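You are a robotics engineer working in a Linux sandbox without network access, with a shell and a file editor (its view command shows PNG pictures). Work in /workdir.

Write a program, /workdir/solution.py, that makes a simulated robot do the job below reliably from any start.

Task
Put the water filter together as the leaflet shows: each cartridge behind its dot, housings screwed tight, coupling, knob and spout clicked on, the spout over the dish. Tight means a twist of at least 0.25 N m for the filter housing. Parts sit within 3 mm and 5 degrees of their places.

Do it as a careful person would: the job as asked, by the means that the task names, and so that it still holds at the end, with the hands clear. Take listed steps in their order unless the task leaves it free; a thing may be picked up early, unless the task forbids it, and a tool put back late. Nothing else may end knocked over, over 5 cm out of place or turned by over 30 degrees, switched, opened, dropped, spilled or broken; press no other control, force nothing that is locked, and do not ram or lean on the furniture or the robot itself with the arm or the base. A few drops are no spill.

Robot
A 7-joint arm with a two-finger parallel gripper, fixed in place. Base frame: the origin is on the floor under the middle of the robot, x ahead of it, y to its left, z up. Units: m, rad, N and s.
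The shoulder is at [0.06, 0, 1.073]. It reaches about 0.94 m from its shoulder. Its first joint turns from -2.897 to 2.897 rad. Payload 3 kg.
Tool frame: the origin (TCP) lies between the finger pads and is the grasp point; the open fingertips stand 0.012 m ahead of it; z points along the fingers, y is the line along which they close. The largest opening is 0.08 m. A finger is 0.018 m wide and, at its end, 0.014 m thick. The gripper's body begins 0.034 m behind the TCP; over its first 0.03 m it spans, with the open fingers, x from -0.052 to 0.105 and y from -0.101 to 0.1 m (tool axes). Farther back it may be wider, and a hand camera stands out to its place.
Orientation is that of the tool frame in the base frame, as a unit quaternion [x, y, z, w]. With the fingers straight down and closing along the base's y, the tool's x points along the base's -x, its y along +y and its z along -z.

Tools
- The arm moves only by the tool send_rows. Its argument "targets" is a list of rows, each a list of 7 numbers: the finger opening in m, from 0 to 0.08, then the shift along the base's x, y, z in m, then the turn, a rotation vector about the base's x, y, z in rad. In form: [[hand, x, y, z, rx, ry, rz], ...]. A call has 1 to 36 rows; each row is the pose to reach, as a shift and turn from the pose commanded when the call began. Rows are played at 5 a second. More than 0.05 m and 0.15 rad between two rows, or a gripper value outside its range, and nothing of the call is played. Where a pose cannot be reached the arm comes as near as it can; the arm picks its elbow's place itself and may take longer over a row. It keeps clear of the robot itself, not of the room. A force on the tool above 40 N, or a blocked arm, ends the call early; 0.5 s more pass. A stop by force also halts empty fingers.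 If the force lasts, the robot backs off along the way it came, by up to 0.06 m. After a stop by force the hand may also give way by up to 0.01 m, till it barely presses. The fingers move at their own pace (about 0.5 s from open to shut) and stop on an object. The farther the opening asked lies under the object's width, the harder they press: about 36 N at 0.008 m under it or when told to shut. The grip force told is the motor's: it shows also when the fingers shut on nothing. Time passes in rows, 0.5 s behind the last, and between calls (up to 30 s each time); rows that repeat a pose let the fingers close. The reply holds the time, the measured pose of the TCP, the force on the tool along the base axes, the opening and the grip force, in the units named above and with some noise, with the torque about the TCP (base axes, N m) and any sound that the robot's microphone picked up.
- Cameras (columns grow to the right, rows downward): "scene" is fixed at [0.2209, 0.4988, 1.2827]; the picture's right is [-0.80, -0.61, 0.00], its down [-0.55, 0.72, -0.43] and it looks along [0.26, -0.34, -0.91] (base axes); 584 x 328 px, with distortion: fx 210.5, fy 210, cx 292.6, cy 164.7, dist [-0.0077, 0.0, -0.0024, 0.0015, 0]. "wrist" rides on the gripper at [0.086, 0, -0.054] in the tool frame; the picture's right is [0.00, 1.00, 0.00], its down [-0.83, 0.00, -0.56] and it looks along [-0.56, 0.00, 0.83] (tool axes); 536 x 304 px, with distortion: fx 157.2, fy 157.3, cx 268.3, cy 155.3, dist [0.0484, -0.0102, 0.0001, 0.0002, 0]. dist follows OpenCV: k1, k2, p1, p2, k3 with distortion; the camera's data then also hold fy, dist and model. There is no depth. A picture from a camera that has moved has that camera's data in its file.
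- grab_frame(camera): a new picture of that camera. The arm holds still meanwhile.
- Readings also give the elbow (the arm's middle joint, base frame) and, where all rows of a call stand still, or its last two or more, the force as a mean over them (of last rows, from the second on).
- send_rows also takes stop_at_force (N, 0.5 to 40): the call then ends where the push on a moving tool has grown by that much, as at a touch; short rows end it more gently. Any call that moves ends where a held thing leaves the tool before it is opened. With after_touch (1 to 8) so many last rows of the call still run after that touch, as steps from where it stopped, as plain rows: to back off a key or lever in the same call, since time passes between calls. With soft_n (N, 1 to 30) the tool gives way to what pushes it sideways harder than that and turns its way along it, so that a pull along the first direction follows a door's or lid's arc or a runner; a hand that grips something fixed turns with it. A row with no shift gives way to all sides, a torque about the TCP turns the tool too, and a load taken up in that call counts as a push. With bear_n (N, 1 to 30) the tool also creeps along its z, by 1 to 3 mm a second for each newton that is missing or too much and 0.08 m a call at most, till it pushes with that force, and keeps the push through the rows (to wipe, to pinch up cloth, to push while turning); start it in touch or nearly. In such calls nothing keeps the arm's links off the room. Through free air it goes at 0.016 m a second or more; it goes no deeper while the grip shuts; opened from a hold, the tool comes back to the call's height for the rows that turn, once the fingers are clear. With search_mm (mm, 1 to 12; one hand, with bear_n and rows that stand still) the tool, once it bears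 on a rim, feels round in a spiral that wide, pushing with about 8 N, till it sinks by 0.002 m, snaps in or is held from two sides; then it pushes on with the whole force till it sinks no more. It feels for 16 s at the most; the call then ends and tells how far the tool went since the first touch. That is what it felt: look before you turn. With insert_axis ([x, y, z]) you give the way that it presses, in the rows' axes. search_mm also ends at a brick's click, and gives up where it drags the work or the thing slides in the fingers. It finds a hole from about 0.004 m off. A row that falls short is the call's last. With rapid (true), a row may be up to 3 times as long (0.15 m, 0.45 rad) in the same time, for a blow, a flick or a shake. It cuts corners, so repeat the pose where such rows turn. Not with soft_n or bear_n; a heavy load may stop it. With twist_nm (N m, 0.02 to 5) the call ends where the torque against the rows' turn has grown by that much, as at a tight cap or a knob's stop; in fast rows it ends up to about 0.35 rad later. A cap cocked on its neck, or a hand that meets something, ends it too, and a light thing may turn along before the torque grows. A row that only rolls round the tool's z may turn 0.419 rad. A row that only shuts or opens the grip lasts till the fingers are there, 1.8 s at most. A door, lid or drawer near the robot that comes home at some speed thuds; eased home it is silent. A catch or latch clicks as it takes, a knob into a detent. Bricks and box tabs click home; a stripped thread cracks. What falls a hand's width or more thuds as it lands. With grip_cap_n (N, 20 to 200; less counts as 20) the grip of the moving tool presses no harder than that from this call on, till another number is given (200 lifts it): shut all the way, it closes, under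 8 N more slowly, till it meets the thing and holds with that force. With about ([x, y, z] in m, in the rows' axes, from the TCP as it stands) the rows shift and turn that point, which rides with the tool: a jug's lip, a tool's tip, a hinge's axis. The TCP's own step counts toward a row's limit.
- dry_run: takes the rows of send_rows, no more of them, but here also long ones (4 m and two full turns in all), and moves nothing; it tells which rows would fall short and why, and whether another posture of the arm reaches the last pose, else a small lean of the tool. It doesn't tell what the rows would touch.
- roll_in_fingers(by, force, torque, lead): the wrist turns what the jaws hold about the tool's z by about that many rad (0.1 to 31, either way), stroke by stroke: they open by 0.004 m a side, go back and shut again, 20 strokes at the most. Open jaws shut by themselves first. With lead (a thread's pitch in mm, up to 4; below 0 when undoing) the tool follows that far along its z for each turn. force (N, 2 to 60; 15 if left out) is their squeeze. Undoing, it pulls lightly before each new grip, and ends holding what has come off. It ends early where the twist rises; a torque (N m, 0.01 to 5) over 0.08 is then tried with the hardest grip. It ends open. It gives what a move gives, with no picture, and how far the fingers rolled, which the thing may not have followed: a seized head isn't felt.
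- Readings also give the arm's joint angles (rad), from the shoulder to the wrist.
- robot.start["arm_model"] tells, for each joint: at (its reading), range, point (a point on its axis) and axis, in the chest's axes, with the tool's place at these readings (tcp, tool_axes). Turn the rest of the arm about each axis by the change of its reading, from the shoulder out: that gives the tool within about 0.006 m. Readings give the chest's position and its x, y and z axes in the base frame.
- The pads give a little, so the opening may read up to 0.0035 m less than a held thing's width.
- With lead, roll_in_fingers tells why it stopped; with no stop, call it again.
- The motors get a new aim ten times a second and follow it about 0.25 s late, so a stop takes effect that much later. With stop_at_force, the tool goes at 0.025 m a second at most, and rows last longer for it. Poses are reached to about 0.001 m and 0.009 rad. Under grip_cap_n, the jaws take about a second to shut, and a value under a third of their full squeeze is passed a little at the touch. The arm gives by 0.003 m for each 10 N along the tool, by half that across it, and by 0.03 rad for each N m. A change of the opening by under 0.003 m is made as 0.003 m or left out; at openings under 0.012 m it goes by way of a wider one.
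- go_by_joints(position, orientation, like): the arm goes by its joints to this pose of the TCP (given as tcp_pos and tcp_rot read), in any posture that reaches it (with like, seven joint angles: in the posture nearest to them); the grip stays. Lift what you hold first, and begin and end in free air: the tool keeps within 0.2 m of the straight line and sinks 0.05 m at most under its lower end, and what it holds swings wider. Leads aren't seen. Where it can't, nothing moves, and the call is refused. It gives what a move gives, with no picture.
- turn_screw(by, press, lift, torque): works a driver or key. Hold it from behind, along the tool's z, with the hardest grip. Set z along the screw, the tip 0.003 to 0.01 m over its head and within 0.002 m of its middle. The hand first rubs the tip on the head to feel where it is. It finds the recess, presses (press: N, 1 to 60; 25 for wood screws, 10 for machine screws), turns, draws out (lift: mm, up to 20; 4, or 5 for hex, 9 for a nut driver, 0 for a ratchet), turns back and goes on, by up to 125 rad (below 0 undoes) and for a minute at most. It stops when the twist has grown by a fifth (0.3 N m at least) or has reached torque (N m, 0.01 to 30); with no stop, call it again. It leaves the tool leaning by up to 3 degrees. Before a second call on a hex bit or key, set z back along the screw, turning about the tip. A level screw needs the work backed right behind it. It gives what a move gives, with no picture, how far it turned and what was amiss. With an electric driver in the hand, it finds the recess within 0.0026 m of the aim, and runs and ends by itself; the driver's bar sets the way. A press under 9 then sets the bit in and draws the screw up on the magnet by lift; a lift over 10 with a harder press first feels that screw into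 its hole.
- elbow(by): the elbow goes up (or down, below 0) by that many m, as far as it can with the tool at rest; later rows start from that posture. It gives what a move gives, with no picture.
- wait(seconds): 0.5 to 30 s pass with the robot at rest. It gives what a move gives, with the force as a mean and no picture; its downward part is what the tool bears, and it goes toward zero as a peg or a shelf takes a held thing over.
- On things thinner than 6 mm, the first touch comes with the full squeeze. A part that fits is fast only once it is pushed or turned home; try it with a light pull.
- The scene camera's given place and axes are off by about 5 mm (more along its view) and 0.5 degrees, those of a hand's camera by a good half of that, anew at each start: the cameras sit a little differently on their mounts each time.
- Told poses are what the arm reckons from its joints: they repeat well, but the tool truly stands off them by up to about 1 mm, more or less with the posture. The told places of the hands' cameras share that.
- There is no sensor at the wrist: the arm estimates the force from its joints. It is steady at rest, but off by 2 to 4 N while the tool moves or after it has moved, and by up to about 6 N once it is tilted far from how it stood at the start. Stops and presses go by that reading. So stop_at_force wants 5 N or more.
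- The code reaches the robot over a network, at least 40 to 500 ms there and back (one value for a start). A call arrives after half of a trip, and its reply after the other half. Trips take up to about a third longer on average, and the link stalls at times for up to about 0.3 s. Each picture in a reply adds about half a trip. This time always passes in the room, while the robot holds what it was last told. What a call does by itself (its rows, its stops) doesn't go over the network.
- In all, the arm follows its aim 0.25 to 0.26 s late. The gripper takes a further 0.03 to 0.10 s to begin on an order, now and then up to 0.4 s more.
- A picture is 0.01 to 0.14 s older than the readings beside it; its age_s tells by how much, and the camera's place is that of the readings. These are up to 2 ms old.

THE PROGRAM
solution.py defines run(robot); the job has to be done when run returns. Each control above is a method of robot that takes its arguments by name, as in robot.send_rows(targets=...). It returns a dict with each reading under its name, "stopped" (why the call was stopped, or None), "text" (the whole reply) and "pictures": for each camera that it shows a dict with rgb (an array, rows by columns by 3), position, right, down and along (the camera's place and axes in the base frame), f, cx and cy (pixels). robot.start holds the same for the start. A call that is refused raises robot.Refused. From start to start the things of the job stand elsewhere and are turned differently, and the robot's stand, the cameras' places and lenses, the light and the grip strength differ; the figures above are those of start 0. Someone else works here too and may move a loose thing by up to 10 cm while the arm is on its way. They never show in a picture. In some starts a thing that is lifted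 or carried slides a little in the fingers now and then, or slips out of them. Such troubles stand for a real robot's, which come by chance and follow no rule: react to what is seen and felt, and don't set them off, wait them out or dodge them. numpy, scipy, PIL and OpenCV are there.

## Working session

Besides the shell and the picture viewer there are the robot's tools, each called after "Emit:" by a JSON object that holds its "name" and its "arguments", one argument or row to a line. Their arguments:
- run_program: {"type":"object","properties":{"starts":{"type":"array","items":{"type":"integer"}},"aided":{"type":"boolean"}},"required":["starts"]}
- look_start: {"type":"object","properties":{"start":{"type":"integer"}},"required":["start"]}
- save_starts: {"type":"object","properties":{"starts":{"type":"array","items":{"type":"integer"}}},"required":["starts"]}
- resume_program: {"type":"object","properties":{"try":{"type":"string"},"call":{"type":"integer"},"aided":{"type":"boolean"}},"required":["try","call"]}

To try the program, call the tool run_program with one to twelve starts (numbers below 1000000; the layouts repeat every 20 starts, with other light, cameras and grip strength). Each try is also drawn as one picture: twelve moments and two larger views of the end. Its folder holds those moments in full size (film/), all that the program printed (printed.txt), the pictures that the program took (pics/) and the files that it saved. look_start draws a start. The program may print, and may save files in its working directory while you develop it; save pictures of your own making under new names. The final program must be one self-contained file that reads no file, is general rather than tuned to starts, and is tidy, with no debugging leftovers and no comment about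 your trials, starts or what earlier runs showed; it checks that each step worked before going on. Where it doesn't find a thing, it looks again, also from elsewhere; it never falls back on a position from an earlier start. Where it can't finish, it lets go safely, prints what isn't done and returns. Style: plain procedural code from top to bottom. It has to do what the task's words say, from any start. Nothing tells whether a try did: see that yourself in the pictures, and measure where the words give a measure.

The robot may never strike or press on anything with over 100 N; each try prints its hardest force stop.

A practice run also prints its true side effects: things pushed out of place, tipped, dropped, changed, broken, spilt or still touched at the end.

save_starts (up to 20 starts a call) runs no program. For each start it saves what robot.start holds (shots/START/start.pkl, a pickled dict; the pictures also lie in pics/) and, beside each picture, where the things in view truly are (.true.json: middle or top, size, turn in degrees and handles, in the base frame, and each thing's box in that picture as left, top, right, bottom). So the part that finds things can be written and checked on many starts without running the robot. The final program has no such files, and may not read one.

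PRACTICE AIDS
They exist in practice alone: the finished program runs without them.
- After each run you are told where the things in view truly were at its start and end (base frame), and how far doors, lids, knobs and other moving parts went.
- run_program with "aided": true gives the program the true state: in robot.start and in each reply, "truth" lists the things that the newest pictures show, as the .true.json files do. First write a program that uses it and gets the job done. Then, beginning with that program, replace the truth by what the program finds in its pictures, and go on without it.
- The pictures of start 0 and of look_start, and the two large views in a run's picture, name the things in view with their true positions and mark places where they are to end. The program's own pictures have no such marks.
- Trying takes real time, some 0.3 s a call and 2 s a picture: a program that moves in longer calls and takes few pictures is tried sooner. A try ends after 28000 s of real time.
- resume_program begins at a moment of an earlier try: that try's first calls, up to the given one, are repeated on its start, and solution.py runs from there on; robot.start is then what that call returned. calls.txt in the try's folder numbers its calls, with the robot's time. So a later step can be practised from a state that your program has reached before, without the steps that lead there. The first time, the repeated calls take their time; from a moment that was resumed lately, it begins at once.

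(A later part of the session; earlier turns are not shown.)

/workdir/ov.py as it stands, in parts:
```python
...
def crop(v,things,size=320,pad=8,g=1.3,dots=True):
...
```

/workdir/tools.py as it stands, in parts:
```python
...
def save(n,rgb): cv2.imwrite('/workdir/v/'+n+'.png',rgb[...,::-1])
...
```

Emit:
{"name": "run_program", "arguments": {
  "starts": [100,101,102,103,104,105,106,107,108,109,110,111],
  "aided": false
}}

```text
start 100: the program ran to its end; ended at 1603 s after 937 calls; force stops 0; side effects: none; picture: runs/037_start100/film.png
truly, at the start (base frame, m): water filter base middle [0.464, 0.142, 0.744], turned -86.0 degrees; housing seal middle [0.297, 0.552, 0.734], turned -2.0 degrees; sediment cartridge middle [0.371, 0.384, 0.775], turned -2.0 degrees; cartridge cap middle [0.318, -0.104, 0.733], turned -5.0 degrees; housing seal middle [0.294, 0.467, 0.734], turned -2.0 degrees; carbon cartridge middle [0.376, 0.544, 0.775], turned -2.0 degrees; cartridge cap middle [0.312, -0.174, 0.733], turned -5.0 degrees; housing seal middle [0.291, 0.382, 0.734], turned -2.0 degrees; ceramic cartridge middle [0.374, 0.464, 0.775], turned -2.0 degrees; cartridge cap middle [0.306, -0.243, 0.733], turned -5.0 degrees; drip dish middle [0.392, -0.12, 0.733], turned -5.0 degrees; drip grille middle [0.382, -0.24, 0.736], turned -5.0 degrees; filter housing middle [0.457, 0.546, 0.79], turned -2.0 degrees; filter housing middle [0.453, 0.461, 0.79], turned -2.0 degrees; filter housing middle [0.45, 0.376, 0.79], turned -2.0 degrees; inlet coupling middle [0.471, -0.112, 0.738], turned -5.0 degrees
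truly, at the end (base frame, m): water filter base middle [0.464, 0.143, 0.744], turned -87.0 degrees; housing seal middle [0.492, 0.238, 0.752], turned -28.0 degrees; sediment cartridge middle [0.491, 0.237, 0.801], turned -20.0 degrees; cartridge cap middle [0.491, 0.237, 0.851], turned 19.0 degrees; housing seal middle [0.496, 0.158, 0.752], turned -28.0 degrees; carbon cartridge middle [0.497, 0.158, 0.801], turned 61.0 degrees; cartridge cap middle [0.497, 0.158, 0.851], turned 5.0 degrees; housing seal middle [0.501, 0.078, 0.752], turned 32.0 degrees; ceramic cartridge middle [0.501, 0.078, 0.801], turned 34.0 degrees; cartridge cap middle [0.501, 0.077, 0.851], turned 15.0 degrees; drip dish middle [0.426, 0.012, 0.737], turned 77.0 degrees; drip grille middle [0.426, 0.013, 0.746], turned -149.0 degrees; filter housing middle [0.491, 0.237, 0.82], turned 121.0 degrees; filter housing middle [0.496, 0.158, 0.82], turned 126.0 degrees; filter housing middle [0.5, 0.078, 0.82], turned 132.0 degrees; inlet coupling middle [0.489, 0.287, 0.764], turned -167.0 degrees
grille: the base was moved
grille: the base was moved
grille: the base was moved
The water filter is put together.

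start 101: the program ran to its end; ended at 1602 s after 808 calls; force stops 0; side effects: none; picture: runs/037_start101/film.png
truly, at the start (base frame, m): water filter base middle [0.49, 0.143, 0.744], turned -99.0 degrees; housing seal middle [0.29, 0.57, 0.734], turned 1.0 degrees; sediment cartridge middle [0.372, 0.407, 0.775], turned 1.0 degrees; cartridge cap middle [0.28, -0.118, 0.733], turned 0.0 degrees; housing seal middle [0.291, 0.485, 0.734], turned 1.0 degrees; carbon cartridge middle [0.37, 0.567, 0.775], turned 1.0 degrees; cartridge cap middle [0.28, -0.188, 0.733], turned 0.0 degrees; housing seal middle [0.292, 0.4, 0.734], turned 1.0 degrees; ceramic cartridge middle [0.371, 0.487, 0.775], turned 1.0 degrees; cartridge cap middle [0.279, -0.258, 0.733], turned 0.0 degrees; drip dish middle [0.356, -0.128, 0.733], turned 0.0 degrees; drip grille middle [0.355, -0.248, 0.736], turned 0.0 degrees; filter housing middle [0.45, 0.573, 0.79], turned 1.0 degrees; filter housing middle [0.451, 0.488, 0.79], turned 1.0 degrees; filter housing middle [0.452, 0.403, 0.79], turned 1.0 degrees; inlet coupling middle [0.434, -0.114, 0.738], turned 0.0 degrees
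truly, at the end (base frame, m): water filter base middle [0.488, 0.143, 0.744], turned -99.0 degrees; housing seal middle [0.536, 0.23, 0.752], turned -36.0 degrees; sediment cartridge middle [0.534, 0.23, 0.801], turned -30.0 degrees; cartridge cap middle [0.535, 0.229, 0.851], turned 33.0 degrees; housing seal middle [0.523, 0.151, 0.752], turned -40.0 degrees; carbon cartridge middle [0.523, 0.15, 0.801], turned 51.0 degrees; cartridge cap middle [0.524, 0.149, 0.851], turned 17.0 degrees; housing seal middle [0.511, 0.072, 0.752], turned 18.0 degrees; ceramic cartridge middle [0.511, 0.072, 0.801], turned 25.0 degrees; cartridge cap middle [0.511, 0.072, 0.851], turned 13.0 degrees; drip dish middle [0.424, 0.023, 0.737], turned 15.0 degrees; drip grille middle [0.425, 0.023, 0.746], turned 61.0 degrees; filter housing middle [0.535, 0.229, 0.82], turned 109.0 degrees; filter housing middle [0.522, 0.15, 0.82], turned 115.0 degrees; filter housing middle [0.51, 0.072, 0.82], turned 123.0 degrees; inlet coupling middle [0.543, 0.279, 0.764], turned 82.0 degrees
The water filter is put together.

start 102: the program ran to its end; ended at 1415 s after 803 calls; force stops 0; side effects: none; picture: runs/037_start102/film.png
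truly, at the start (base frame, m): water filter base middle [0.551, 0.141, 0.744], turned -88.0 degrees; housing seal middle [0.358, 0.56, 0.734], turned 1.0 degrees; sediment cartridge middle [0.441, 0.397, 0.775], turned 1.0 degrees; cartridge cap middle [0.341, -0.095, 0.733], turned 0.0 degrees; housing seal middle [0.36, 0.475, 0.734], turned 1.0 degrees; carbon cartridge middle [0.439, 0.557, 0.775], turned 1.0 degrees; cartridge cap middle [0.341, -0.165, 0.733], turned 0.0 degrees; housing seal middle [0.361, 0.391, 0.734], turned 1.0 degrees; ceramic cartridge middle [0.44, 0.477, 0.775], turned 1.0 degrees; cartridge cap middle [0.341, -0.235, 0.733], turned 0.0 degrees; drip dish middle [0.417, -0.105, 0.733], turned 0.0 degrees; drip grille middle [0.417, -0.225, 0.736], turned 0.0 degrees; filter housing middle [0.518, 0.563, 0.79], turned 1.0 degrees; filter housing middle [0.52, 0.478, 0.79], turned 1.0 degrees; filter housing middle [0.521, 0.393, 0.79], turned 1.0 degrees; inlet coupling middle [0.495, -0.09, 0.738], turned 0.0 degrees
truly, at the end (base frame, m): water filter base middle [0.552, 0.142, 0.744], turned -89.0 degrees; housing seal middle [0.583, 0.236, 0.752], turned -33.0 degrees; sediment cartridge middle [0.583, 0.236, 0.801], turned -16.0 degrees; cartridge cap middle [0.582, 0.236, 0.851], turned 20.0 degrees; housing seal middle [0.585, 0.156, 0.752], turned -25.0 degrees; carbon cartridge middle [0.584, 0.157, 0.801], turned 65.0 degrees; cartridge cap middle [0.584, 0.156, 0.851], turned 16.0 degrees; housing seal middle [0.587, 0.076, 0.752], turned 29.0 degrees; ceramic cartridge middle [0.586, 0.074, 0.801], turned 23.0 degrees; cartridge cap middle [0.587, 0.075, 0.851], turned 22.0 degrees; drip dish middle [0.51, 0.013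, 0.737], turned -38.0 degrees; drip grille middle [0.511, 0.012, 0.746], turned 50.0 degrees; filter housing middle [0.583, 0.236, 0.82], turned 125.0 degrees; filter housing middle [0.584, 0.156, 0.82], turned 132.0 degrees; filter housing middle [0.586, 0.076, 0.82], turned 139.0 degrees; inlet coupling middle [0.582, 0.286, 0.764], turned 133.0 degrees
The water filter is put together.

start 103: the program ran to its end; ended at 2044 s after 1152 calls; force stops 0; side effects: none; picture: runs/037_start103/film.png
truly, at the start (base frame, m): water filter base middle [0.396, 0.464, 0.744], turned -40.0 degrees; housing seal middle [0.0, 0.636, 0.734], turned 45.0 degrees; sediment cartridge middle [0.173, 0.576, 0.775], turned 45.0 degrees; cartridge cap middle [0.485, 0.14, 0.733], turned 47.0 degrees; housing seal middle [0.06, 0.576, 0.734], turned 45.0 degrees; carbon cartridge middle [0.06, 0.689, 0.775], turned 45.0 degrees; cartridge cap middle [0.535, 0.092, 0.733], turned 47.0 degrees; housing seal middle [0.12, 0.516, 0.734], turned 45.0 degrees; ceramic cartridge middle [0.117, 0.633, 0.775], turned 45.0 degrees; cartridge cap middle [0.586, 0.044, 0.733], turned 47.0 degrees; drip dish middle [0.544, 0.188, 0.733], turned 47.0 degrees; drip grille middle [0.631, 0.106, 0.736], turned 47.0 degrees; filter housing middle [0.113, 0.75, 0.79], turned 45.0 degrees; filter housing middle [0.173, 0.689, 0.79], turned 45.0 degrees; filter housing middle [0.233, 0.629, 0.79], turned 45.0 degrees; inlet coupling middle [0.587, 0.255, 0.738], turned 47.0 degrees
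truly, at the end (base frame, m): water filter base middle [0.396, 0.464, 0.744], turned -40.0 degrees; housing seal middle [0.346, 0.55, 0.752], turned 22.0 degrees; sediment cartridge middle [0.346, 0.549, 0.801], turned 16.0 degrees; cartridge cap middle [0.347, 0.549, 0.851], turned 80.0 degrees; housing seal middle [0.408, 0.498, 0.752], turned 19.0 degrees; carbon cartridge middle [0.408, 0.498, 0.801], turned 111.0 degrees; cartridge cap middle [0.409, 0.498, 0.851], turned 57.0 degrees; housing seal middle [0.469, 0.447, 0.752], turned 67.0 degrees; ceramic cartridge middle [0.468, 0.446, 0.801], turned 70.0 degrees; cartridge cap middle [0.468, 0.447, 0.851], turned 63.0 degrees; drip dish middle [0.465, 0.348, 0.737], turned 135.0 degrees; drip grille middle [0.466, 0.348, 0.746], turned -69.0 degrees; filter housing middle [0.346, 0.549, 0.82], turned -177.0 degrees; filter housing middle [0.407, 0.498, 0.82], turned -171.0 degrees; filter housing middle [0.468, 0.446, 0.82], turned -165.0 degrees; inlet coupling middle [0.308, 0.581, 0.764], turned 101.0 degrees
grille: the grille slipped out of the fingers
grille: the fingers met something on the way to the grille
grille: the fingers didn't close on the grille as they should
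The water filter is put together.

start 104: the program ran to its end; ended at 1681 s after 842 calls; force stops 0; side effects: none; picture: runs/037_start104/film.png
truly, at the start (base frame, m): water filter base middle [0.505, 0.289, 0.744], turned -91.0 degrees; housing seal middle [0.338, 0.681, 0.734], turned 1.0 degrees; sediment cartridge middle [0.422, 0.519, 0.775], turned 1.0 degrees; cartridge cap middle [0.365, 0.039, 0.733], turned -5.0 degrees; housing seal middle [0.34, 0.596, 0.734], turned 1.0 degrees; carbon cartridge middle [0.418, 0.678, 0.775], turned 1.0 degrees; cartridge cap middle [0.358, -0.031, 0.733], turned -5.0 degrees; housing seal middle [0.343, 0.511, 0.734], turned 1.0 degrees; ceramic cartridge middle [0.42, 0.598, 0.775], turned 1.0 degrees; cartridge cap middle [0.352, -0.1, 0.733], turned -5.0 degrees; drip dish middle [0.44, 0.022, 0.733], turned -5.0 degrees; drip grille middle [0.429, -0.097, 0.736], turned -5.0 degrees; filter housing middle [0.498, 0.685, 0.79], turned 1.0 degrees; filter housing middle [0.5, 0.6, 0.79], turned 1.0 degrees; filter housing middle [0.503, 0.516, 0.79], turned 1.0 degrees; inlet coupling middle [0.519, 0.03, 0.738], turned -5.0 degrees
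truly, at the end (base frame, m): water filter base middle [0.505, 0.29, 0.744], turned -91.0 degrees; housing seal middle [0.541, 0.382, 0.752], turned -29.0 degrees; sediment cartridge middle [0.54, 0.382, 0.801], turned -24.0 degrees; cartridge cap middle [0.54, 0.382, 0.851], turned 2.0 degrees; housing seal middle [0.539, 0.302, 0.752], turned -30.0 degrees; carbon cartridge middle [0.539, 0.302, 0.801], turned 59.0 degrees; cartridge cap middle [0.539, 0.302, 0.851], turned -1.0 degrees; housing seal middle [0.537, 0.222, 0.752], turned 26.0 degrees; ceramic cartridge middle [0.537, 0.222, 0.801], turned 31.0 degrees; cartridge cap middle [0.537, 0.222, 0.851], turned -3.0 degrees; drip dish middle [0.456, 0.162, 0.737], turned 81.0 degrees; drip grille middle [0.456, 0.162, 0.746], turned -66.0 degrees; filter housing middle [0.54, 0.382, 0.82], turned 132.0 degrees; filter housing middle [0.538, 0.302, 0.82], turned 122.0 degrees; filter housing middle [0.536, 0.222, 0.82], turned 126.0 degrees; inlet coupling middle [0.541, 0.432, 0.764], turned 171.0 degrees
The water filter is put together.

start 105: the program ran to its end; ended at 1449 s after 892 calls; force stops 1, the hardest at 50 N; side effects: none; picture: runs/037_start105/film.png
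truly, at the start (base frame, m): water filter base middle [0.429, 0.139, 0.744], turned -88.0 degrees; housing seal middle [0.252, 0.565, 0.734], turned -1.0 degrees; sediment cartridge middle [0.328, 0.398, 0.775], turned -1.0 degrees; cartridge cap middle [0.253, -0.141, 0.733], turned 5.0 degrees; housing seal middle [0.25, 0.48, 0.734], turned -1.0 degrees; carbon cartridge middle [0.332, 0.558, 0.775], turned -1.0 degrees; cartridge cap middle [0.259, -0.211, 0.733], turned 5.0 degrees; housing seal middle [0.248, 0.395, 0.734], turned -1.0 degrees; ceramic cartridge middle [0.33, 0.478, 0.775], turned -1.0 degrees; cartridge cap middle [0.265, -0.281, 0.733], turned 5.0 degrees; drip dish middle [0.33, -0.145, 0.733], turned 5.0 degrees; drip grille middle [0.34, -0.264, 0.736], turned 5.0 degrees; filter housing middle [0.412, 0.561, 0.79], turned -1.0 degrees; filter housing middle [0.41, 0.476, 0.79], turned -1.0 degrees; filter housing middle [0.408, 0.391, 0.79], turned -1.0 degrees; inlet coupling middle [0.406, -0.123, 0.738], turned 5.0 degrees
truly, at the end (base frame, m): water filter base middle [0.429, 0.139, 0.744], turned -88.0 degrees; housing seal middle [0.459, 0.234, 0.752], turned -27.0 degrees; sediment cartridge middle [0.459, 0.234, 0.801], turned -12.0 degrees; cartridge cap middle [0.459, 0.234, 0.851], turned 57.0 degrees; housing seal middle [0.462, 0.154, 0.752], turned -28.0 degrees; carbon cartridge middle [0.461, 0.154, 0.801], turned 57.0 degrees; cartridge cap middle [0.461, 0.154, 0.851], turned 23.0 degrees; housing seal middle [0.465, 0.073, 0.752], turned 31.0 degrees; ceramic cartridge middle [0.464, 0.073, 0.801], turned 30.0 degrees; cartridge cap middle [0.465, 0.074, 0.851], turned 33.0 degrees; drip dish middle [0.389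, 0.01, 0.737], turned 35.0 degrees; drip grille middle [0.389, 0.011, 0.746], turned 80.0 degrees; filter housing middle [0.458, 0.233, 0.82], turned 116.0 degrees; filter housing middle [0.461, 0.153, 0.82], turned 121.0 degrees; filter housing middle [0.464, 0.073, 0.82], turned 127.0 degrees; inlet coupling middle [0.456, 0.283, 0.764], turned 86.0 degrees
The water filter is put together.

start 106: the program ran to its end; ended at 1456 s after 817 calls; force stops 0; side effects: none; picture: runs/037_start106/film.png
truly, at the start (base frame, m): water filter base middle [0.584, 0.148, 0.744], turned -73.0 degrees; housing seal middle [0.414, 0.59, 0.734], turned -6.0 degrees; sediment cartridge middle [0.477, 0.418, 0.775], turned -6.0 degrees; cartridge cap middle [0.404, -0.151, 0.733], turned 4.0 degrees; housing seal middle [0.405, 0.505, 0.734], turned -6.0 degrees; carbon cartridge middle [0.493, 0.577, 0.775], turned -6.0 degrees; cartridge cap middle [0.408, -0.221, 0.733], turned 4.0 degrees; housing seal middle [0.397, 0.421, 0.734], turned -6.0 degrees; ceramic cartridge middle [0.485, 0.497, 0.775], turned -6.0 degrees; cartridge cap middle [0.413, -0.291, 0.733], turned 4.0 degrees; drip dish middle [0.48, -0.157, 0.733], turned 4.0 degrees; drip grille middle [0.488, -0.276, 0.736], turned 4.0 degrees; filter housing middle [0.573, 0.574, 0.79], turned -6.0 degrees; filter housing middle [0.564, 0.489, 0.79], turned -6.0 degrees; filter housing middle [0.556, 0.405, 0.79], turned -6.0 degrees; inlet coupling middle [0.557, -0.137, 0.738], turned 4.0 degrees
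truly, at the end (base frame, m): water filter base middle [0.582, 0.147, 0.744], turned -73.0 degrees; housing seal middle [0.587, 0.246, 0.752], turned -11.0 degrees; sediment cartridge middle [0.587, 0.246, 0.801], turned -18.0 degrees; cartridge cap middle [0.587, 0.245, 0.851], turned 30.0 degrees; housing seal middle [0.61, 0.17, 0.752], turned -14.0 degrees; carbon cartridge middle [0.611, 0.17, 0.801], turned 78.0 degrees; cartridge cap middle [0.61, 0.17, 0.851], turned 38.0 degrees; housing seal middle [0.634, 0.093, 0.752], turned 45.0 degrees; ceramic cartridge middle [0.634, 0.093, 0.801], turned 52.0 degrees; cartridge cap middle [0.634, 0.092, 0.851], turned 30.0 degrees; drip dish middle [0.577, 0.012, 0.737], turned 101.0 degrees; drip grille middle [0.578, 0.012, 0.746], turned -79.0 degrees; filter housing middle [0.586, 0.246, 0.82], turned 138.0 degrees; filter housing middle [0.609, 0.169, 0.82], turned 142.0 degrees; filter housing middle [0.633, 0.093, 0.82], turned 147.0 degrees; inlet coupling middle [0.571, 0.294, 0.764], turned 157.0 degrees
The water filter is put together.

start 107: the program ran to its end; ended at 1621 s after 877 calls; force stops 1, the hardest at 41 N; side effects: none; picture: runs/037_start107/film.png
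truly, at the start (base frame, m): water filter base middle [0.404, 0.243, 0.744], turned -94.0 degrees; housing seal middle [0.247, 0.666, 0.734], turned -1.0 degrees; sediment cartridge middle [0.324, 0.5, 0.775], turned -1.0 degrees; cartridge cap middle [0.242, -0.033, 0.733], turned 6.0 degrees; housing seal middle [0.246, 0.581, 0.734], turned -1.0 degrees; carbon cartridge middle [0.327, 0.66, 0.775], turned -1.0 degrees; cartridge cap middle [0.25, -0.103, 0.733], turned 6.0 degrees; housing seal middle [0.244, 0.496, 0.734], turned -1.0 degrees; ceramic cartridge middle [0.326, 0.58, 0.775], turned -1.0 degrees; cartridge cap middle [0.258, -0.172, 0.733], turned 6.0 degrees; drip dish middle [0.319, -0.035, 0.733], turned 6.0 degrees; drip grille middle [0.332, -0.154, 0.736], turned 6.0 degrees; filter housing middle [0.407, 0.664, 0.79], turned -1.0 degrees; filter housing middle [0.405, 0.579, 0.79], turned -1.0 degrees; filter housing middle [0.404, 0.494, 0.79], turned -1.0 degrees; inlet coupling middle [0.395, -0.011, 0.738], turned 6.0 degrees
truly, at the end (base frame, m): water filter base middle [0.404, 0.243, 0.744], turned -94.0 degrees; housing seal middle [0.442, 0.334, 0.752], turned -35.0 degrees; sediment cartridge middle [0.443, 0.334, 0.801], turned -8.0 degrees; cartridge cap middle [0.443, 0.334, 0.851], turned 13.0 degrees; housing seal middle [0.437, 0.253, 0.752], turned -35.0 degrees; carbon cartridge middle [0.438, 0.255, 0.801], turned 48.0 degrees; cartridge cap middle [0.438, 0.254, 0.851], turned 44.0 degrees; housing seal middle [0.433, 0.174, 0.752], turned -33.0 degrees; ceramic cartridge middle [0.431, 0.173, 0.801], turned 19.0 degrees; cartridge cap middle [0.432, 0.172, 0.851], turned 27.0 degrees; drip dish middle [0.35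, 0.118, 0.737], turned 8.0 degrees; drip grille middle [0.349, 0.119, 0.746], turned 69.0 degrees; filter housing middle [0.442, 0.333, 0.82], turned 107.0 degrees; filter housing middle [0.437, 0.254, 0.82], turned 111.0 degrees; filter housing middle [0.432, 0.174, 0.82], turned 113.0 degrees; inlet coupling middle [0.445, 0.383, 0.764], turned 112.0 degrees
The water filter is put together.

start 108: the program ran to its end; ended at 2069 s after 1328 calls; force stops 0; side effects: none; picture: runs/037_start108/film.png
truly, at the start (base frame, m): water filter base middle [0.421, 0.429, 0.744], turned -37.0 degrees; housing seal middle [-0.018, 0.587, 0.734], turned 43.0 degrees; sediment cartridge middle [0.153, 0.52, 0.775], turned 43.0 degrees; cartridge cap middle [0.453, 0.103, 0.733], turned 48.0 degrees; housing seal middle [0.04, 0.525, 0.734], turned 43.0 degrees; carbon cartridge middle [0.045, 0.638, 0.775], turned 43.0 degrees; cartridge cap middle [0.505, 0.057, 0.733], turned 48.0 degrees; housing seal middle [0.098, 0.462, 0.734], turned 43.0 degrees; ceramic cartridge middle [0.099, 0.579, 0.775], turned 43.0 degrees; cartridge cap middle [0.558, 0.01, 0.733], turned 48.0 degrees; drip dish middle [0.511, 0.153, 0.733], turned 48.0 degrees; drip grille middle [0.601, 0.074, 0.736], turned 48.0 degrees; filter housing middle [0.1, 0.696, 0.79], turned 43.0 degrees; filter housing middle [0.158, 0.633, 0.79], turned 43.0 degrees; filter housing middle [0.215, 0.571, 0.79], turned 43.0 degrees; inlet coupling middle [0.552, 0.222, 0.738], turned 48.0 degrees
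truly, at the end (base frame, m): water filter base middle [0.421, 0.43, 0.744], turned -38.0 degrees; sediment cartridge middle [0.368, 0.513, 0.801], turned 16.0 degrees; cartridge cap middle [0.369, 0.513, 0.851], turned 71.0 degrees; carbon cartridge middle [0.432, 0.464, 0.801], turned 108.0 degrees; cartridge cap middle [0.432, 0.465, 0.851], turned 63.0 degrees; ceramic cartridge middle [0.495, 0.415, 0.801], turned 84.0 degrees; cartridge cap middle [0.494, 0.415, 0.851], turned 70.0 degrees; drip dish middle [0.494, 0.316, 0.737], turned 126.0 degrees; drip grille middle [0.495, 0.316, 0.746], turned -57.0 degrees; filter housing middle [0.367, 0.513, 0.82], turned -177.0 degrees; filter housing middle [0.43, 0.464, 0.82], turned -173.0 degrees; filter housing middle [0.493, 0.414, 0.82], turned -167.0 degrees; inlet coupling middle [0.328, 0.543, 0.764], turned -166.0 degrees; tap knob middle [0.528, 0.359, 0.762], turned -45.0 degrees; tap spout middle [0.649, 0.222, 0.732], turned -145.0 degrees; tap parts tray middle [0.605, 0.103, 0.731], turned -48.0 degrees
spout: the part doesn't go into its seat
spout: the part doesn't go into its seat
spout: the part doesn't line up with its seat
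spout: it can't be set down as it is held
spout: it can't be set down as it is held
spout: it can't be set down as it is held
Trouble: it can't be set down as it is held
Not done: spout

start 109: the program ran to its end; ended at 1452 s after 827 calls; force stops 0; side effects: none; picture: runs/037_start109/film.png
truly, at the start (base frame, m): water filter base middle [0.579, 0.298, 0.744], turned -102.0 degrees; housing seal middle [0.4, 0.7, 0.734], turned 0.0 degrees; sediment cartridge middle [0.48, 0.535, 0.775], turned 0.0 degrees; cartridge cap middle [0.401, 0.047, 0.733], turned -5.0 degrees; housing seal middle [0.4, 0.615, 0.734], turned 0.0 degrees; carbon cartridge middle [0.48, 0.695, 0.775], turned 0.0 degrees; cartridge cap middle [0.395, -0.023, 0.733], turned -5.0 degrees; housing seal middle [0.4, 0.53, 0.734], turned 0.0 degrees; ceramic cartridge middle [0.48, 0.615, 0.775], turned 0.0 degrees; cartridge cap middle [0.39, -0.093, 0.733], turned -5.0 degrees; drip dish middle [0.476, 0.031, 0.733], turned -5.0 degrees; drip grille middle [0.466, -0.089, 0.736], turned -5.0 degrees; filter housing middle [0.56, 0.7, 0.79], turned 0.0 degrees; filter housing middle [0.56, 0.615, 0.79], turned 0.0 degrees; filter housing middle [0.56, 0.53, 0.79], turned 0.0 degrees; inlet coupling middle [0.555, 0.04, 0.738], turned -5.0 degrees
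truly, at the end (base frame, m): water filter base middle [0.579, 0.299, 0.744], turned -102.0 degrees; housing seal middle [0.631, 0.384, 0.752], turned -40.0 degrees; sediment cartridge middle [0.631, 0.385, 0.801], turned -48.0 degrees; cartridge cap middle [0.631, 0.385, 0.851], turned -24.0 degrees; housing seal middle [0.615, 0.306, 0.752], turned -41.0 degrees; carbon cartridge middle [0.615, 0.306, 0.801], turned 34.0 degrees; cartridge cap middle [0.615, 0.306, 0.851], turned -13.0 degrees; housing seal middle [0.598, 0.227, 0.752], turned 17.0 degrees; ceramic cartridge middle [0.598, 0.227, 0.801], turned 23.0 degrees; cartridge cap middle [0.599, 0.227, 0.851], turned 1.0 degrees; drip dish middle [0.509, 0.184, 0.737], turned 39.0 degrees; drip grille middle [0.51, 0.184, 0.746], turned -78.0 degrees; filter housing middle [0.63, 0.384, 0.82], turned 107.0 degrees; filter housing middle [0.614, 0.305, 0.82], turned 110.0 degrees; filter housing middle [0.597, 0.227, 0.82], turned 115.0 degrees; inlet coupling middle [0.64, 0.433, 0.764], turned 157.0 degrees
The water filter is put together.

start 110: the program ran to its end; ended at 1744 s after 1078 calls; force stops 1, the hardest at 54 N; side effects: none; picture: runs/037_start110/film.png
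truly, at the start (base frame, m): water filter base middle [0.451, 0.155, 0.744], turned -98.0 degrees; housing seal middle [0.249, 0.567, 0.734], turned 4.0 degrees; sediment cartridge middle [0.341, 0.409, 0.775], turned 4.0 degrees; cartridge cap middle [0.241, -0.148, 0.733], turned 7.0 degrees; housing seal middle [0.255, 0.483, 0.734], turned 4.0 degrees; carbon cartridge middle [0.329, 0.568, 0.775], turned 4.0 degrees; cartridge cap middle [0.249, -0.217, 0.733], turned 7.0 degrees; housing seal middle [0.262, 0.398, 0.734], turned 4.0 degrees; ceramic cartridge middle [0.335, 0.489, 0.775], turned 4.0 degrees; cartridge cap middle [0.258, -0.287, 0.733], turned 7.0 degrees; drip dish middle [0.317, -0.148, 0.733], turned 7.0 degrees; drip grille middle [0.332, -0.268, 0.736], turned 7.0 degrees; filter housing middle [0.408, 0.579, 0.79], turned 4.0 degrees; filter housing middle [0.415, 0.495, 0.79], turned 4.0 degrees; filter housing middle [0.421, 0.41, 0.79], turned 4.0 degrees; inlet coupling middle [0.393, -0.124, 0.738], turned 7.0 degrees
truly, at the end (base frame, m): water filter base middle [0.451, 0.155, 0.744], turned -98.0 degrees; housing seal middle [0.497, 0.243, 0.752], turned -107.0 degrees; sediment cartridge middle [0.496, 0.241, 0.801], turned -29.0 degrees; cartridge cap middle [0.497, 0.241, 0.851], turned 38.0 degrees; housing seal middle [0.486, 0.164, 0.752], turned 10.0 degrees; carbon cartridge middle [0.486, 0.164, 0.801], turned -106.0 degrees; cartridge cap middle [0.486, 0.163, 0.851], turned 20.0 degrees; housing seal middle [0.474, 0.084, 0.752], turned 13.0 degrees; ceramic cartridge middle [0.473, 0.084, 0.801], turned 25.0 degrees; cartridge cap middle [0.473, 0.084, 0.851], turned 29.0 degrees; drip dish middle [0.387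, 0.035, 0.737], turned 30.0 degrees; drip grille middle [0.386, 0.035, 0.746], turned 59.0 degrees; filter housing middle [0.496, 0.242, 0.82], turned 111.0 degrees; filter housing middle [0.485, 0.163, 0.82], turned 116.0 degrees; filter housing middle [0.473, 0.084, 0.82], turned 126.0 degrees; inlet coupling middle [0.504, 0.292, 0.764], turned 104.0 degrees
seal 1: the seal 1 slipped out of the fingers
seal 3: the seal 3 slipped out of the fingers
The water filter is put together.

start 111: the program ran to its end; ended at 1573 s after 806 calls; force stops 1, the hardest at 40 N; side effects: none; picture: runs/037_start111/film.png
truly, at the start (base frame, m): water filter base middle [0.436, 0.255, 0.744], turned -94.0 degrees; housing seal middle [0.249, 0.664, 0.734], turned 3.0 degrees; sediment cartridge middle [0.339, 0.504, 0.775], turned 3.0 degrees; cartridge cap middle [0.232, -0.012, 0.733], turned 2.0 degrees; housing seal middle [0.254, 0.579, 0.734], turned 3.0 degrees; carbon cartridge middle [0.329, 0.664, 0.775], turned 3.0 degrees; cartridge cap middle [0.234, -0.082, 0.733], turned 2.0 degrees; housing seal middle [0.259, 0.494, 0.734], turned 3.0 degrees; ceramic cartridge middle [0.334, 0.584, 0.775], turned 3.0 degrees; cartridge cap middle [0.237, -0.152, 0.733], turned 2.0 degrees; drip dish middle [0.309, -0.02, 0.733], turned 2.0 degrees; drip grille middle [0.312, -0.14, 0.736], turned 2.0 degrees; filter housing middle [0.408, 0.673, 0.79], turned 3.0 degrees; filter housing middle [0.414, 0.589, 0.79], turned 3.0 degrees; filter housing middle [0.419, 0.504, 0.79], turned 3.0 degrees; inlet coupling middle [0.386, -0.002, 0.738], turned 2.0 degrees
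truly, at the end (base frame, m): water filter base middle [0.436, 0.255, 0.744], turned -94.0 degrees; housing seal middle [0.475, 0.347, 0.752], turned -35.0 degrees; sediment cartridge middle [0.475, 0.347, 0.801], turned -17.0 degrees; cartridge cap middle [0.475, 0.346, 0.851], turned 21.0 degrees; housing seal middle [0.47, 0.267, 0.752], turned 26.0 degrees; carbon cartridge middle [0.47, 0.267, 0.801], turned 52.0 degrees; cartridge cap middle [0.471, 0.267, 0.851], turned 37.0 degrees; housing seal middle [0.465, 0.186, 0.752], turned 28.0 degrees; ceramic cartridge middle [0.464, 0.187, 0.801], turned 25.0 degrees; cartridge cap middle [0.465, 0.187, 0.851], turned 53.0 degrees; drip dish middle [0.383, 0.13, 0.737], turned 47.0 degrees; drip grille middle [0.383, 0.131, 0.746], turned -19.0 degrees; filter housing middle [0.475, 0.346, 0.82], turned 112.0 degrees; filter housing middle [0.469, 0.266, 0.82], turned 115.0 degrees; filter housing middle [0.464, 0.186, 0.82], turned 116.0 degrees; inlet coupling middle [0.478, 0.396, 0.764], turned -164.0 degrees
The water filter is put together.
```

```bash
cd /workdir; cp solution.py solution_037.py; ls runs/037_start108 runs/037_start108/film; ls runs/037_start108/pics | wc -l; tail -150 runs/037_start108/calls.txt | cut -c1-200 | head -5
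```

```text
runs/037_start108:
calls.txt
film
film.png
pics
printed.txt
solution.py

runs/037_start108/film:
00_0s.png
01_56s.png
02_104s.png
03_183s.png
04_285s.png
05_437s.png
06_636s.png
07_783s.png
08_1023s.png
09_1367s.png
10_1684s.png
11_2069s.png
436
1179 1809.6 s go_by_joints
1180 1810.5 s send_rows
1181 1810.6 s grab_frame
1182 1812.7 s go_by_joints
1183 1813.7 s send_rows
```

View /workdir/runs/037_start108/film.png

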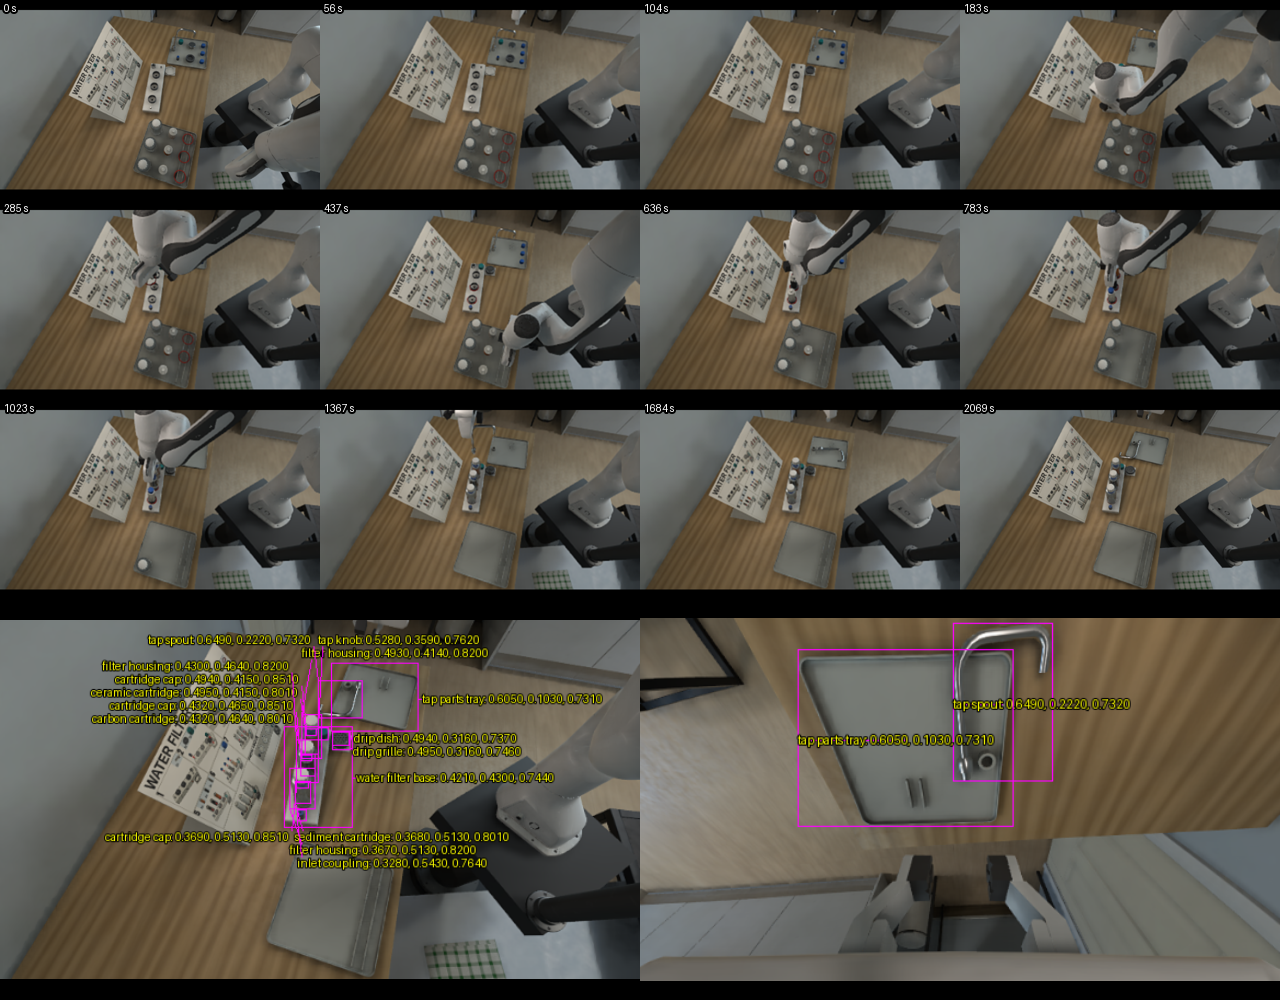

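```bash
cd /workdir && python - <<'E'
from PIL import Image, ImageDraw
import glob
ims=[]
for s in range(100,112):
    im=Image.open(f'runs/037_start{s}/film.png').convert('RGB')
    c=im.crop((640,618,1280,982)).resize((480,273))
    ImageDraw.Draw(c).text((4,4),str(s),fill=(255,0,0)); ims.append(c)
o=Image.new('RGB',(480*3,273*4))
for i,c in enumerate(ims): o.paste(c,(i%3*480,i//3*273))
o.save('v/a.png')
ims=[]
for s in range(100,112):
    im=Image.open(sorted(glob.glob(f'runs/037_start{s}/film/*.png'))[-1]).convert('RGB')
    print(im.size)
    c=im.resize((480,270))
    ImageDraw.Draw(c).text((4,4),str(s),fill=(255,0,0)); ims.append(c)
o=Image.new('RGB',(480*3,273*4))
for i,c in enumerate(ims): o.paste(c,(i%3*480,i//3*273))
o.save('v/b.png')
E
awk '$2>1290 && $2<1700' runs/037_start108/calls.txt | awk '{printf "%s:%s:%s ", $1,$2,substr($4,1,2)}' | cut -c1-5000; ls runs/037_start108/pics | sed -n '1,6p;380,436p' | tr '\n' ' '
```

```text
(640, 400)
(640, 400)
(640, 400)
(640, 400)
(640, 400)
(640, 400)
(640, 400)
(640, 400)
(640, 400)
(640, 400)
(640, 400)
(640, 400)
817:1291.9:se 818:1292.9:se 819:1293.8:se 820:1293.9:gr 821:1295.8:se 822:1296.8:se 823:1297.8:se 824:1297.8:gr 825:1299.5:se 826:1300.5:se 827:1303.2:se 828:1304.8:se 829:1306.4:se 830:1307.9:se 831:1309.1:se 832:1310.3:se 833:1311.4:se 834:1312.6:se 835:1313.8:se 836:1314.9:se 837:1316.1:se 838:1318.2:se 839:1320.8:se 840:1320.9:gr 841:1322.8:se 842:1323.8:se 843:1324.8:se 844:1324.8:gr 845:1326.8:se 846:1327.8:se 847:1328.7:se 848:1328.8:gr 849:1330.8:se 850:1331.8:se 851:1332.7:se 852:1332.8:gr 853:1334.4:se 854:1335.4:se 855:1338.3:se 856:1339.9:se 857:1341.5:se 858:1343.0:se 859:1344.6:se 860:1346.2:se 861:1347.7:se 862:1349.3:se 863:1350.9:se 864:1352.4:se 865:1354.0:se 866:1355.5:se 867:1356.8:se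 868:1360.9:se 869:1361.0:gr 870:1363.0:se 871:1363.9:se 872:1364.9:se 873:1365.0:gr 874:1366.9:se 875:1367.9:se 876:1368.9:se 877:1368.9:gr 878:1370.7:se 879:1371.6:se 880:1372.6:se 881:1372.7:gr 882:1374.2:se 883:1375.2:se 884:1376.1:se 885:1376.2:gr 886:1377.7:se 887:1378.7:se 888:1381.7:se 889:1383.2:se 890:1384.8:se 891:1386.4:se 892:1387.9:se 893:1389.5:se 894:1391.0:se 895:1392.6:se 896:1394.2:se 897:1395.7:se 898:1397.3:se 899:1398.9:se 900:1400.0:se 901:1404.2:se 902:1406.0:se 903:1406.8:go 904:1407.8:se 905:1407.8:gr 906:1410.7:se 907:1412.1:se 908:1412.2:gr 909:1414.1:se 910:1415.1:se 911:1416.1:se 912:1416.1:gr 913:1418.1:se 914:1419.0:se 915:1420.0:se 916:1420.1:gr 917:1421.8:se 918:1422.7:se 919:1423.7:se 920:1423.8:gr 921:1425.3:se 922:1426.3:se 923:1429.0:se 924:1430.6:se 925:1432.2:se 926:1433.8:se 927:1435.3:se 928:1436.9:se 929:1438.4:se 930:1440.0:se 931:1441.6:se 932:1443.1:se 933:1444.7:se 934:1446.3:se 935:1447.4:se 936:1451.6:se 937:1451.7:gr 938:1453.6:se 939:1454.5:se 940:1455.5:se 941:1455.6:gr 942:1457.1:se 943:1458.1:se 944:1460.8:se 945:1462.4:se 946:1464.0:se 947:1465.5:se 948:1467.1:se 949:1468.7:se 950:1470.2:se 951:1471.8:se 952:1473.4:se 953:1474.9:se 954:1476.5:se 955:1478.1:se 956:1479.2:se 957:1483.4:se 958:1483.5:gr 959:1485.2:se 960:1486.2:se 961:1487.1:se 962:1487.2:gr 963:1489.0:se 964:1489.9:se 965:1490.9:se 966:1491.0:gr 967:1492.7:se 968:1493.6:se 969:1494.6:se 970:1494.6:gr 971:1496.2:se 972:1497.1:se 973:1500.1:se 974:1501.6:se 975:1503.2:se 976:1504.8:se 977:1506.3:se 978:1507.9:se 979:1509.5:se 980:1511.0:se 981:1512.6:se 982:1514.2:se 983:1515.7:se 984:1517.3:se 985:1518.5:se 986:1522.6:se 987:1524.4:se 988:1525.2:go 989:1526.2:se 990:1526.2:gr 991:1529.0:se 992:1530.3:se 993:1530.4:gr 994:1532.2:se 995:1533.1:se 996:1534.1:se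 997:1534.1:gr 998:1535.7:se 999:1536.7:se 1000:1539.4:se 1001:1541.0:se 1002:1542.5:se 1003:1544.1:se 1004:1545.7:se 1005:1547.2:se 1006:1548.8:se 1007:1550.4:se 1008:1551.9:se 1009:1553.5:se 1010:1555.1:se 1011:1556.6:se 1012:1557.8:se 1013:1562.0:se 1014:1562.0:gr 1015:1563.9:se 1016:1564.9:se 1017:1565.8:se 1018:1565.9:gr 1019:1567.4:se 1020:1568.4:se 1021:1569.3:se 1022:1569.4:gr 1023:1571.2:se 1024:1572.1:se 1025:1573.1:se 1026:1573.2:gr 1027:1574.7:se 1028:1575.7:se 1029:1576.6:se 1030:1576.7:gr 1031:1578.5:se 1032:1579.4:se 1033:1580.4:se 1034:1580.5:gr 1035:1582.0:se 1036:1583.0:se 1037:1586.0:se 1038:1587.5:se 1039:1589.1:se 1040:1590.7:se 1041:1592.2:se 1042:1593.8:se 1043:1595.3:se 1044:1596.9:se 1045:1598.5:se 1046:1600.0:se 1047:1601.6:se 1048:1603.2:se 1049:1604.3:se 1050:1608.5:se 1051:1608.6:gr 1052:1610.2:se 1053:1611.2:se 1054:1612.1:se 1055:1612.2:gr 1056:1614.1:se 1057:1615.1:se 1058:1616.1:se 1059:1616.1:gr 1060:1617.9:se 1061:1618.8:se 1062:1619.8:se 1063:1619.9:gr 1064:1621.8:se 1065:1622.7:se 1066:1623.7:se 1067:1623.8:gr 1068:1625.3:se 1069:1626.2:se 1070:1627.2:se 1071:1627.3:gr 1072:1628.8:se 1073:1629.7:se 1074:1630.7:se 1075:1630.8:gr 1076:1632.5:se 1077:1633.4:se 1078:1634.4:se 1079:1636.3:se 1080:1636.3:gr 1081:1638.3:go 1082:1639.3:se 1083:1641.5:se 1084:1642.8:se 1085:1642.9:gr 1086:1644.4:se 1087:1645.3:se 1088:1646.3:se 1089:1646.4:gr 1090:1648.1:se 1091:1649.1:se 1092:1650.0:se 1093:1653.0:se 1094:1654.2:se 1095:1655.5:se 1096:1657.1:se 1097:1658.5:se 1098:1664.8:go 1099:1665.8:se 1100:1665.8:gr 1101:1668.1:go 1102:1669.0:se 1103:1669.1:gr 1104:1671.4:go 1105:1672.3:se 1106:1672.4:gr 1107:1677.9:go 1108:1678.8:se 1109:1678.9:gr 1110:1681.0:go 1111:1681.9:se 1112:1682.0:gr 1113:1684.1:go 1114:1685.0:se 1115:1685.1:gr 
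000_scene.json 000_scene.png 000_wrist.json 000_wrist.png 005_wrist.json 005_wrist.png 814_wrist.png 820_wrist.json 820_wrist.png 823_wrist.json 823_wrist.png 827_wrist.json 827_wrist.png 831_wrist.json 831_wrist.png 852_wrist.json 852_wrist.png 856_wrist.json 856_wrist.png 859_wrist.json 859_wrist.png 864_wrist.json 864_wrist.png 865_wrist.json 865_wrist.png 869_wrist.json 869_wrist.png 873_wrist.json 873_wrist.png 876_wrist.json 876_wrist.png 880_wrist.json 880_wrist.png 885_wrist.json 885_wrist.png 901_wrist.json 901_wrist.png 905_wrist.json 905_wrist.png 909_wrist.json 909_wrist.png 913_wrist.json 913_wrist.png 930_wrist.json 930_wrist.png 934_wrist.json 934_wrist.png 939_wrist.json 939_wrist.png 943_wrist.json 943_wrist.png 947_wrist.json 947_wrist.png 967_wrist.json 967_wrist.png 970_wrist.json 970_wrist.png 974_wrist.json 974_wrist.png 978_wrist.json 978_wrist.png 982_wrist.json 982_wrist.png 
```

View /workdir/v/b.png

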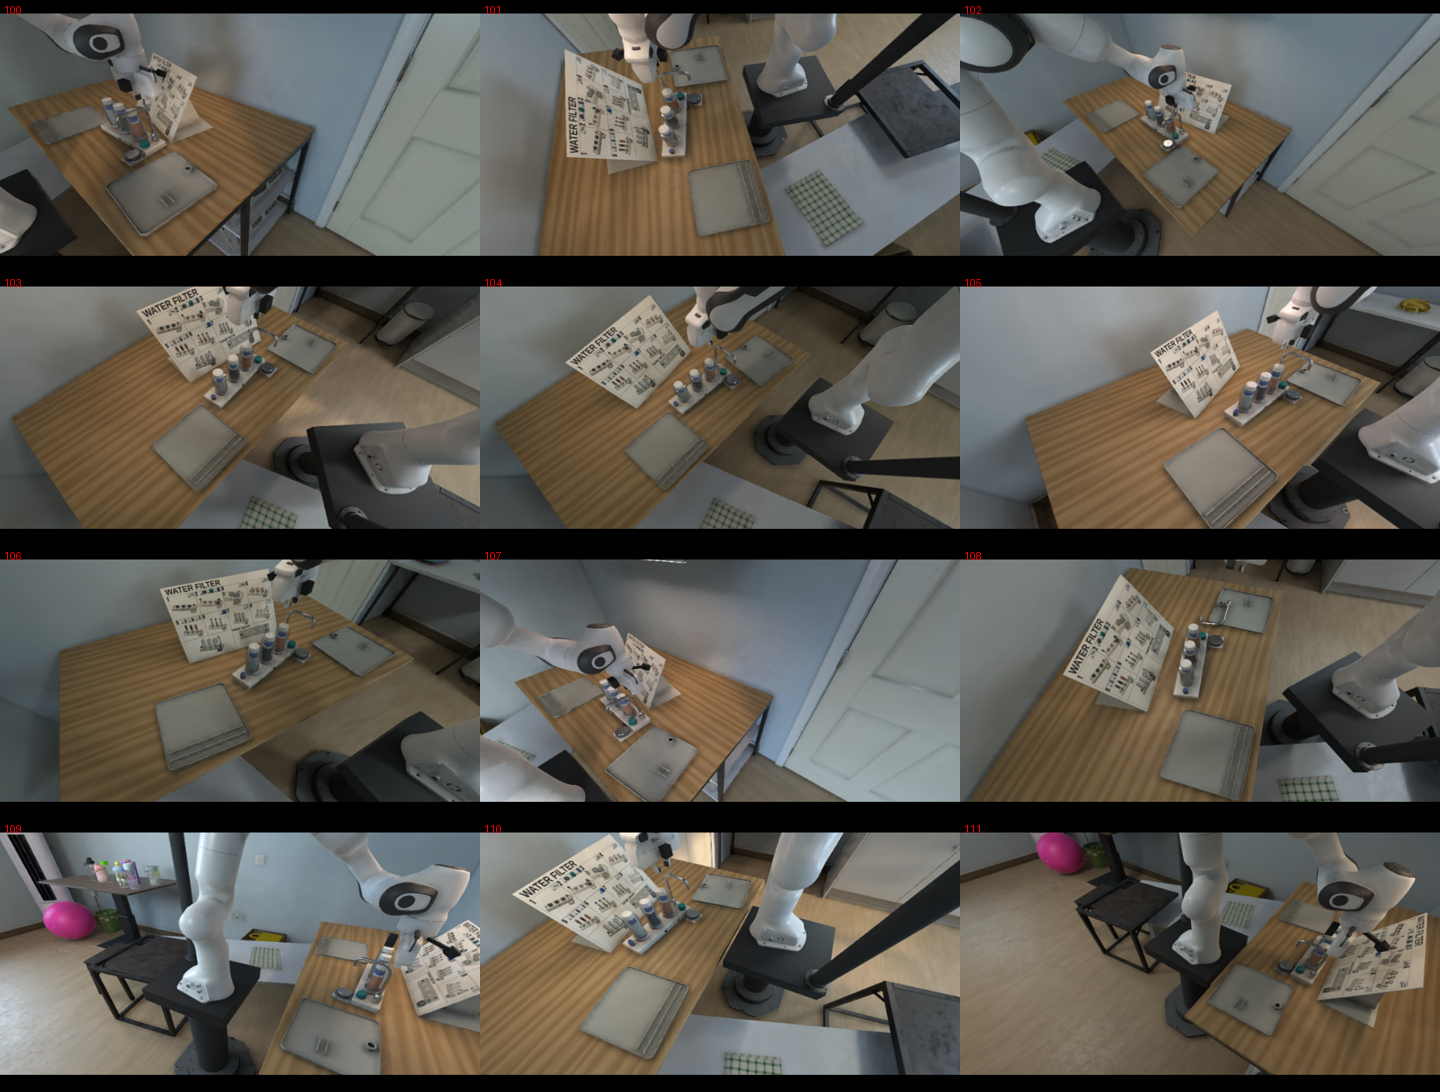

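```bash
cd /workdir && python - <<'E'
from PIL import Image, ImageDraw
import glob, json
fs=sorted(glob.glob('runs/037_start108/pics/*_wrist.png'), key=lambda f:int(f.split('/')[-1].split('_')[0]))
ids=[int(f.split('/')[-1].split('_')[0]) for f in fs]
print(ids[-90:])
print(open(fs[-1].replace('.png','.json')).read()[:900])
E
sed -n '760,830p' runs/037_start108/calls.txt | awk '{printf "%s:%s:%s ", $1,$2,substr($4,1,2)}'; cat runs/037_start108/printed.txt
```

```text
[869, 873, 876, 880, 885, 901, 905, 909, 913, 930, 934, 939, 943, 947, 967, 970, 974, 978, 982, 1000, 1004, 1021, 1025, 1029, 1033, 1054, 1057, 1061, 1078, 1082, 1086, 1090, 1094, 1098, 1116, 1120, 1124, 1128, 1132, 1136, 1140, 1145, 1150, 1154, 1165, 1168, 1171, 1174, 1177, 1181, 1186, 1192, 1198, 1203, 1206, 1214, 1220, 1224, 1239, 1242, 1245, 1248, 1251, 1254, 1259, 1265, 1271, 1276, 1279, 1288, 1294, 1298, 1311, 1314, 1317, 1320, 1323, 1326, 1331, 1337, 1344, 1361, 1367, 1373, 1378, 1381, 1389, 1390, 1391, 1392]
{"position": [0.5348, 0.2847, 1.0013], "right": [0.7693, 0.6389, 0.0005], "down": [0.5305, -0.6392, 0.5568], "along": [0.356, -0.428, -0.8307], "f": 157.2, "cx": 268.3, "cy": 155.3, "fy": 157.3, "dist": [0.0484, -0.0102, 0.0001, 0.0002, 0], "model": "radial", "age_s": 0.107}
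760:1140.2:go 761:1141.9:se 762:1142.0:gr 763:1143.8:se 764:1145.2:se 765:1145.2:gr 766:1146.6:se 767:1147.6:se 768:1151.9:se 769:1151.9:gr 770:1153.3:se 771:1154.3:se 772:1155.2:se 773:1155.3:gr 774:1156.7:se 775:1157.6:se 776:1159.5:se 777:1232.7:ro 778:1234.1:se 779:1235.2:se 780:1236.9:se 781:1238.9:se 782:1240.4:se 783:1241.8:se 784:1242.7:se 785:1243.7:se 786:1247.1:se 787:1248.8:se 788:1250.4:se 789:1252.8:se 790:1255.8:go 791:1256.8:se 792:1256.8:gr 793:1263.7:go 794:1264.6:se 795:1266.0:se 796:1266.1:gr 797:1267.1:se 798:1268.5:se 799:1268.6:gr 800:1269.6:se 801:1270.6:se 802:1273.4:se 803:1274.8:se 804:1274.8:gr 805:1275.0:gr 806:1276.8:se 807:1278.6:se 808:1280.5:se 809:1280.6:gr 810:1282.5:se 811:1284.6:go 812:1285.5:se 813:1285.6:gr 814:1288.5:se 815:1289.9:se 816:1289.9:gr 817:1291.9:se 818:1292.9:se 819:1293.8:se 820:1293.9:gr 821:1295.8:se 822:1296.8:se 823:1297.8:se 824:1297.8:gr 825:1299.5:se 826:1300.5:se 827:1303.2:se 828:1304.8:se 829:1306.4:se 830:1307.9:se spout: the part doesn't go into its seat
spout: the part doesn't go into its seat
spout: the part doesn't line up with its seat
spout: it can't be set down as it is held
spout: it can't be set down as it is held
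spout: it can't be set down as it is held
Trouble: it can't be set down as it is held
Not done: spout
```

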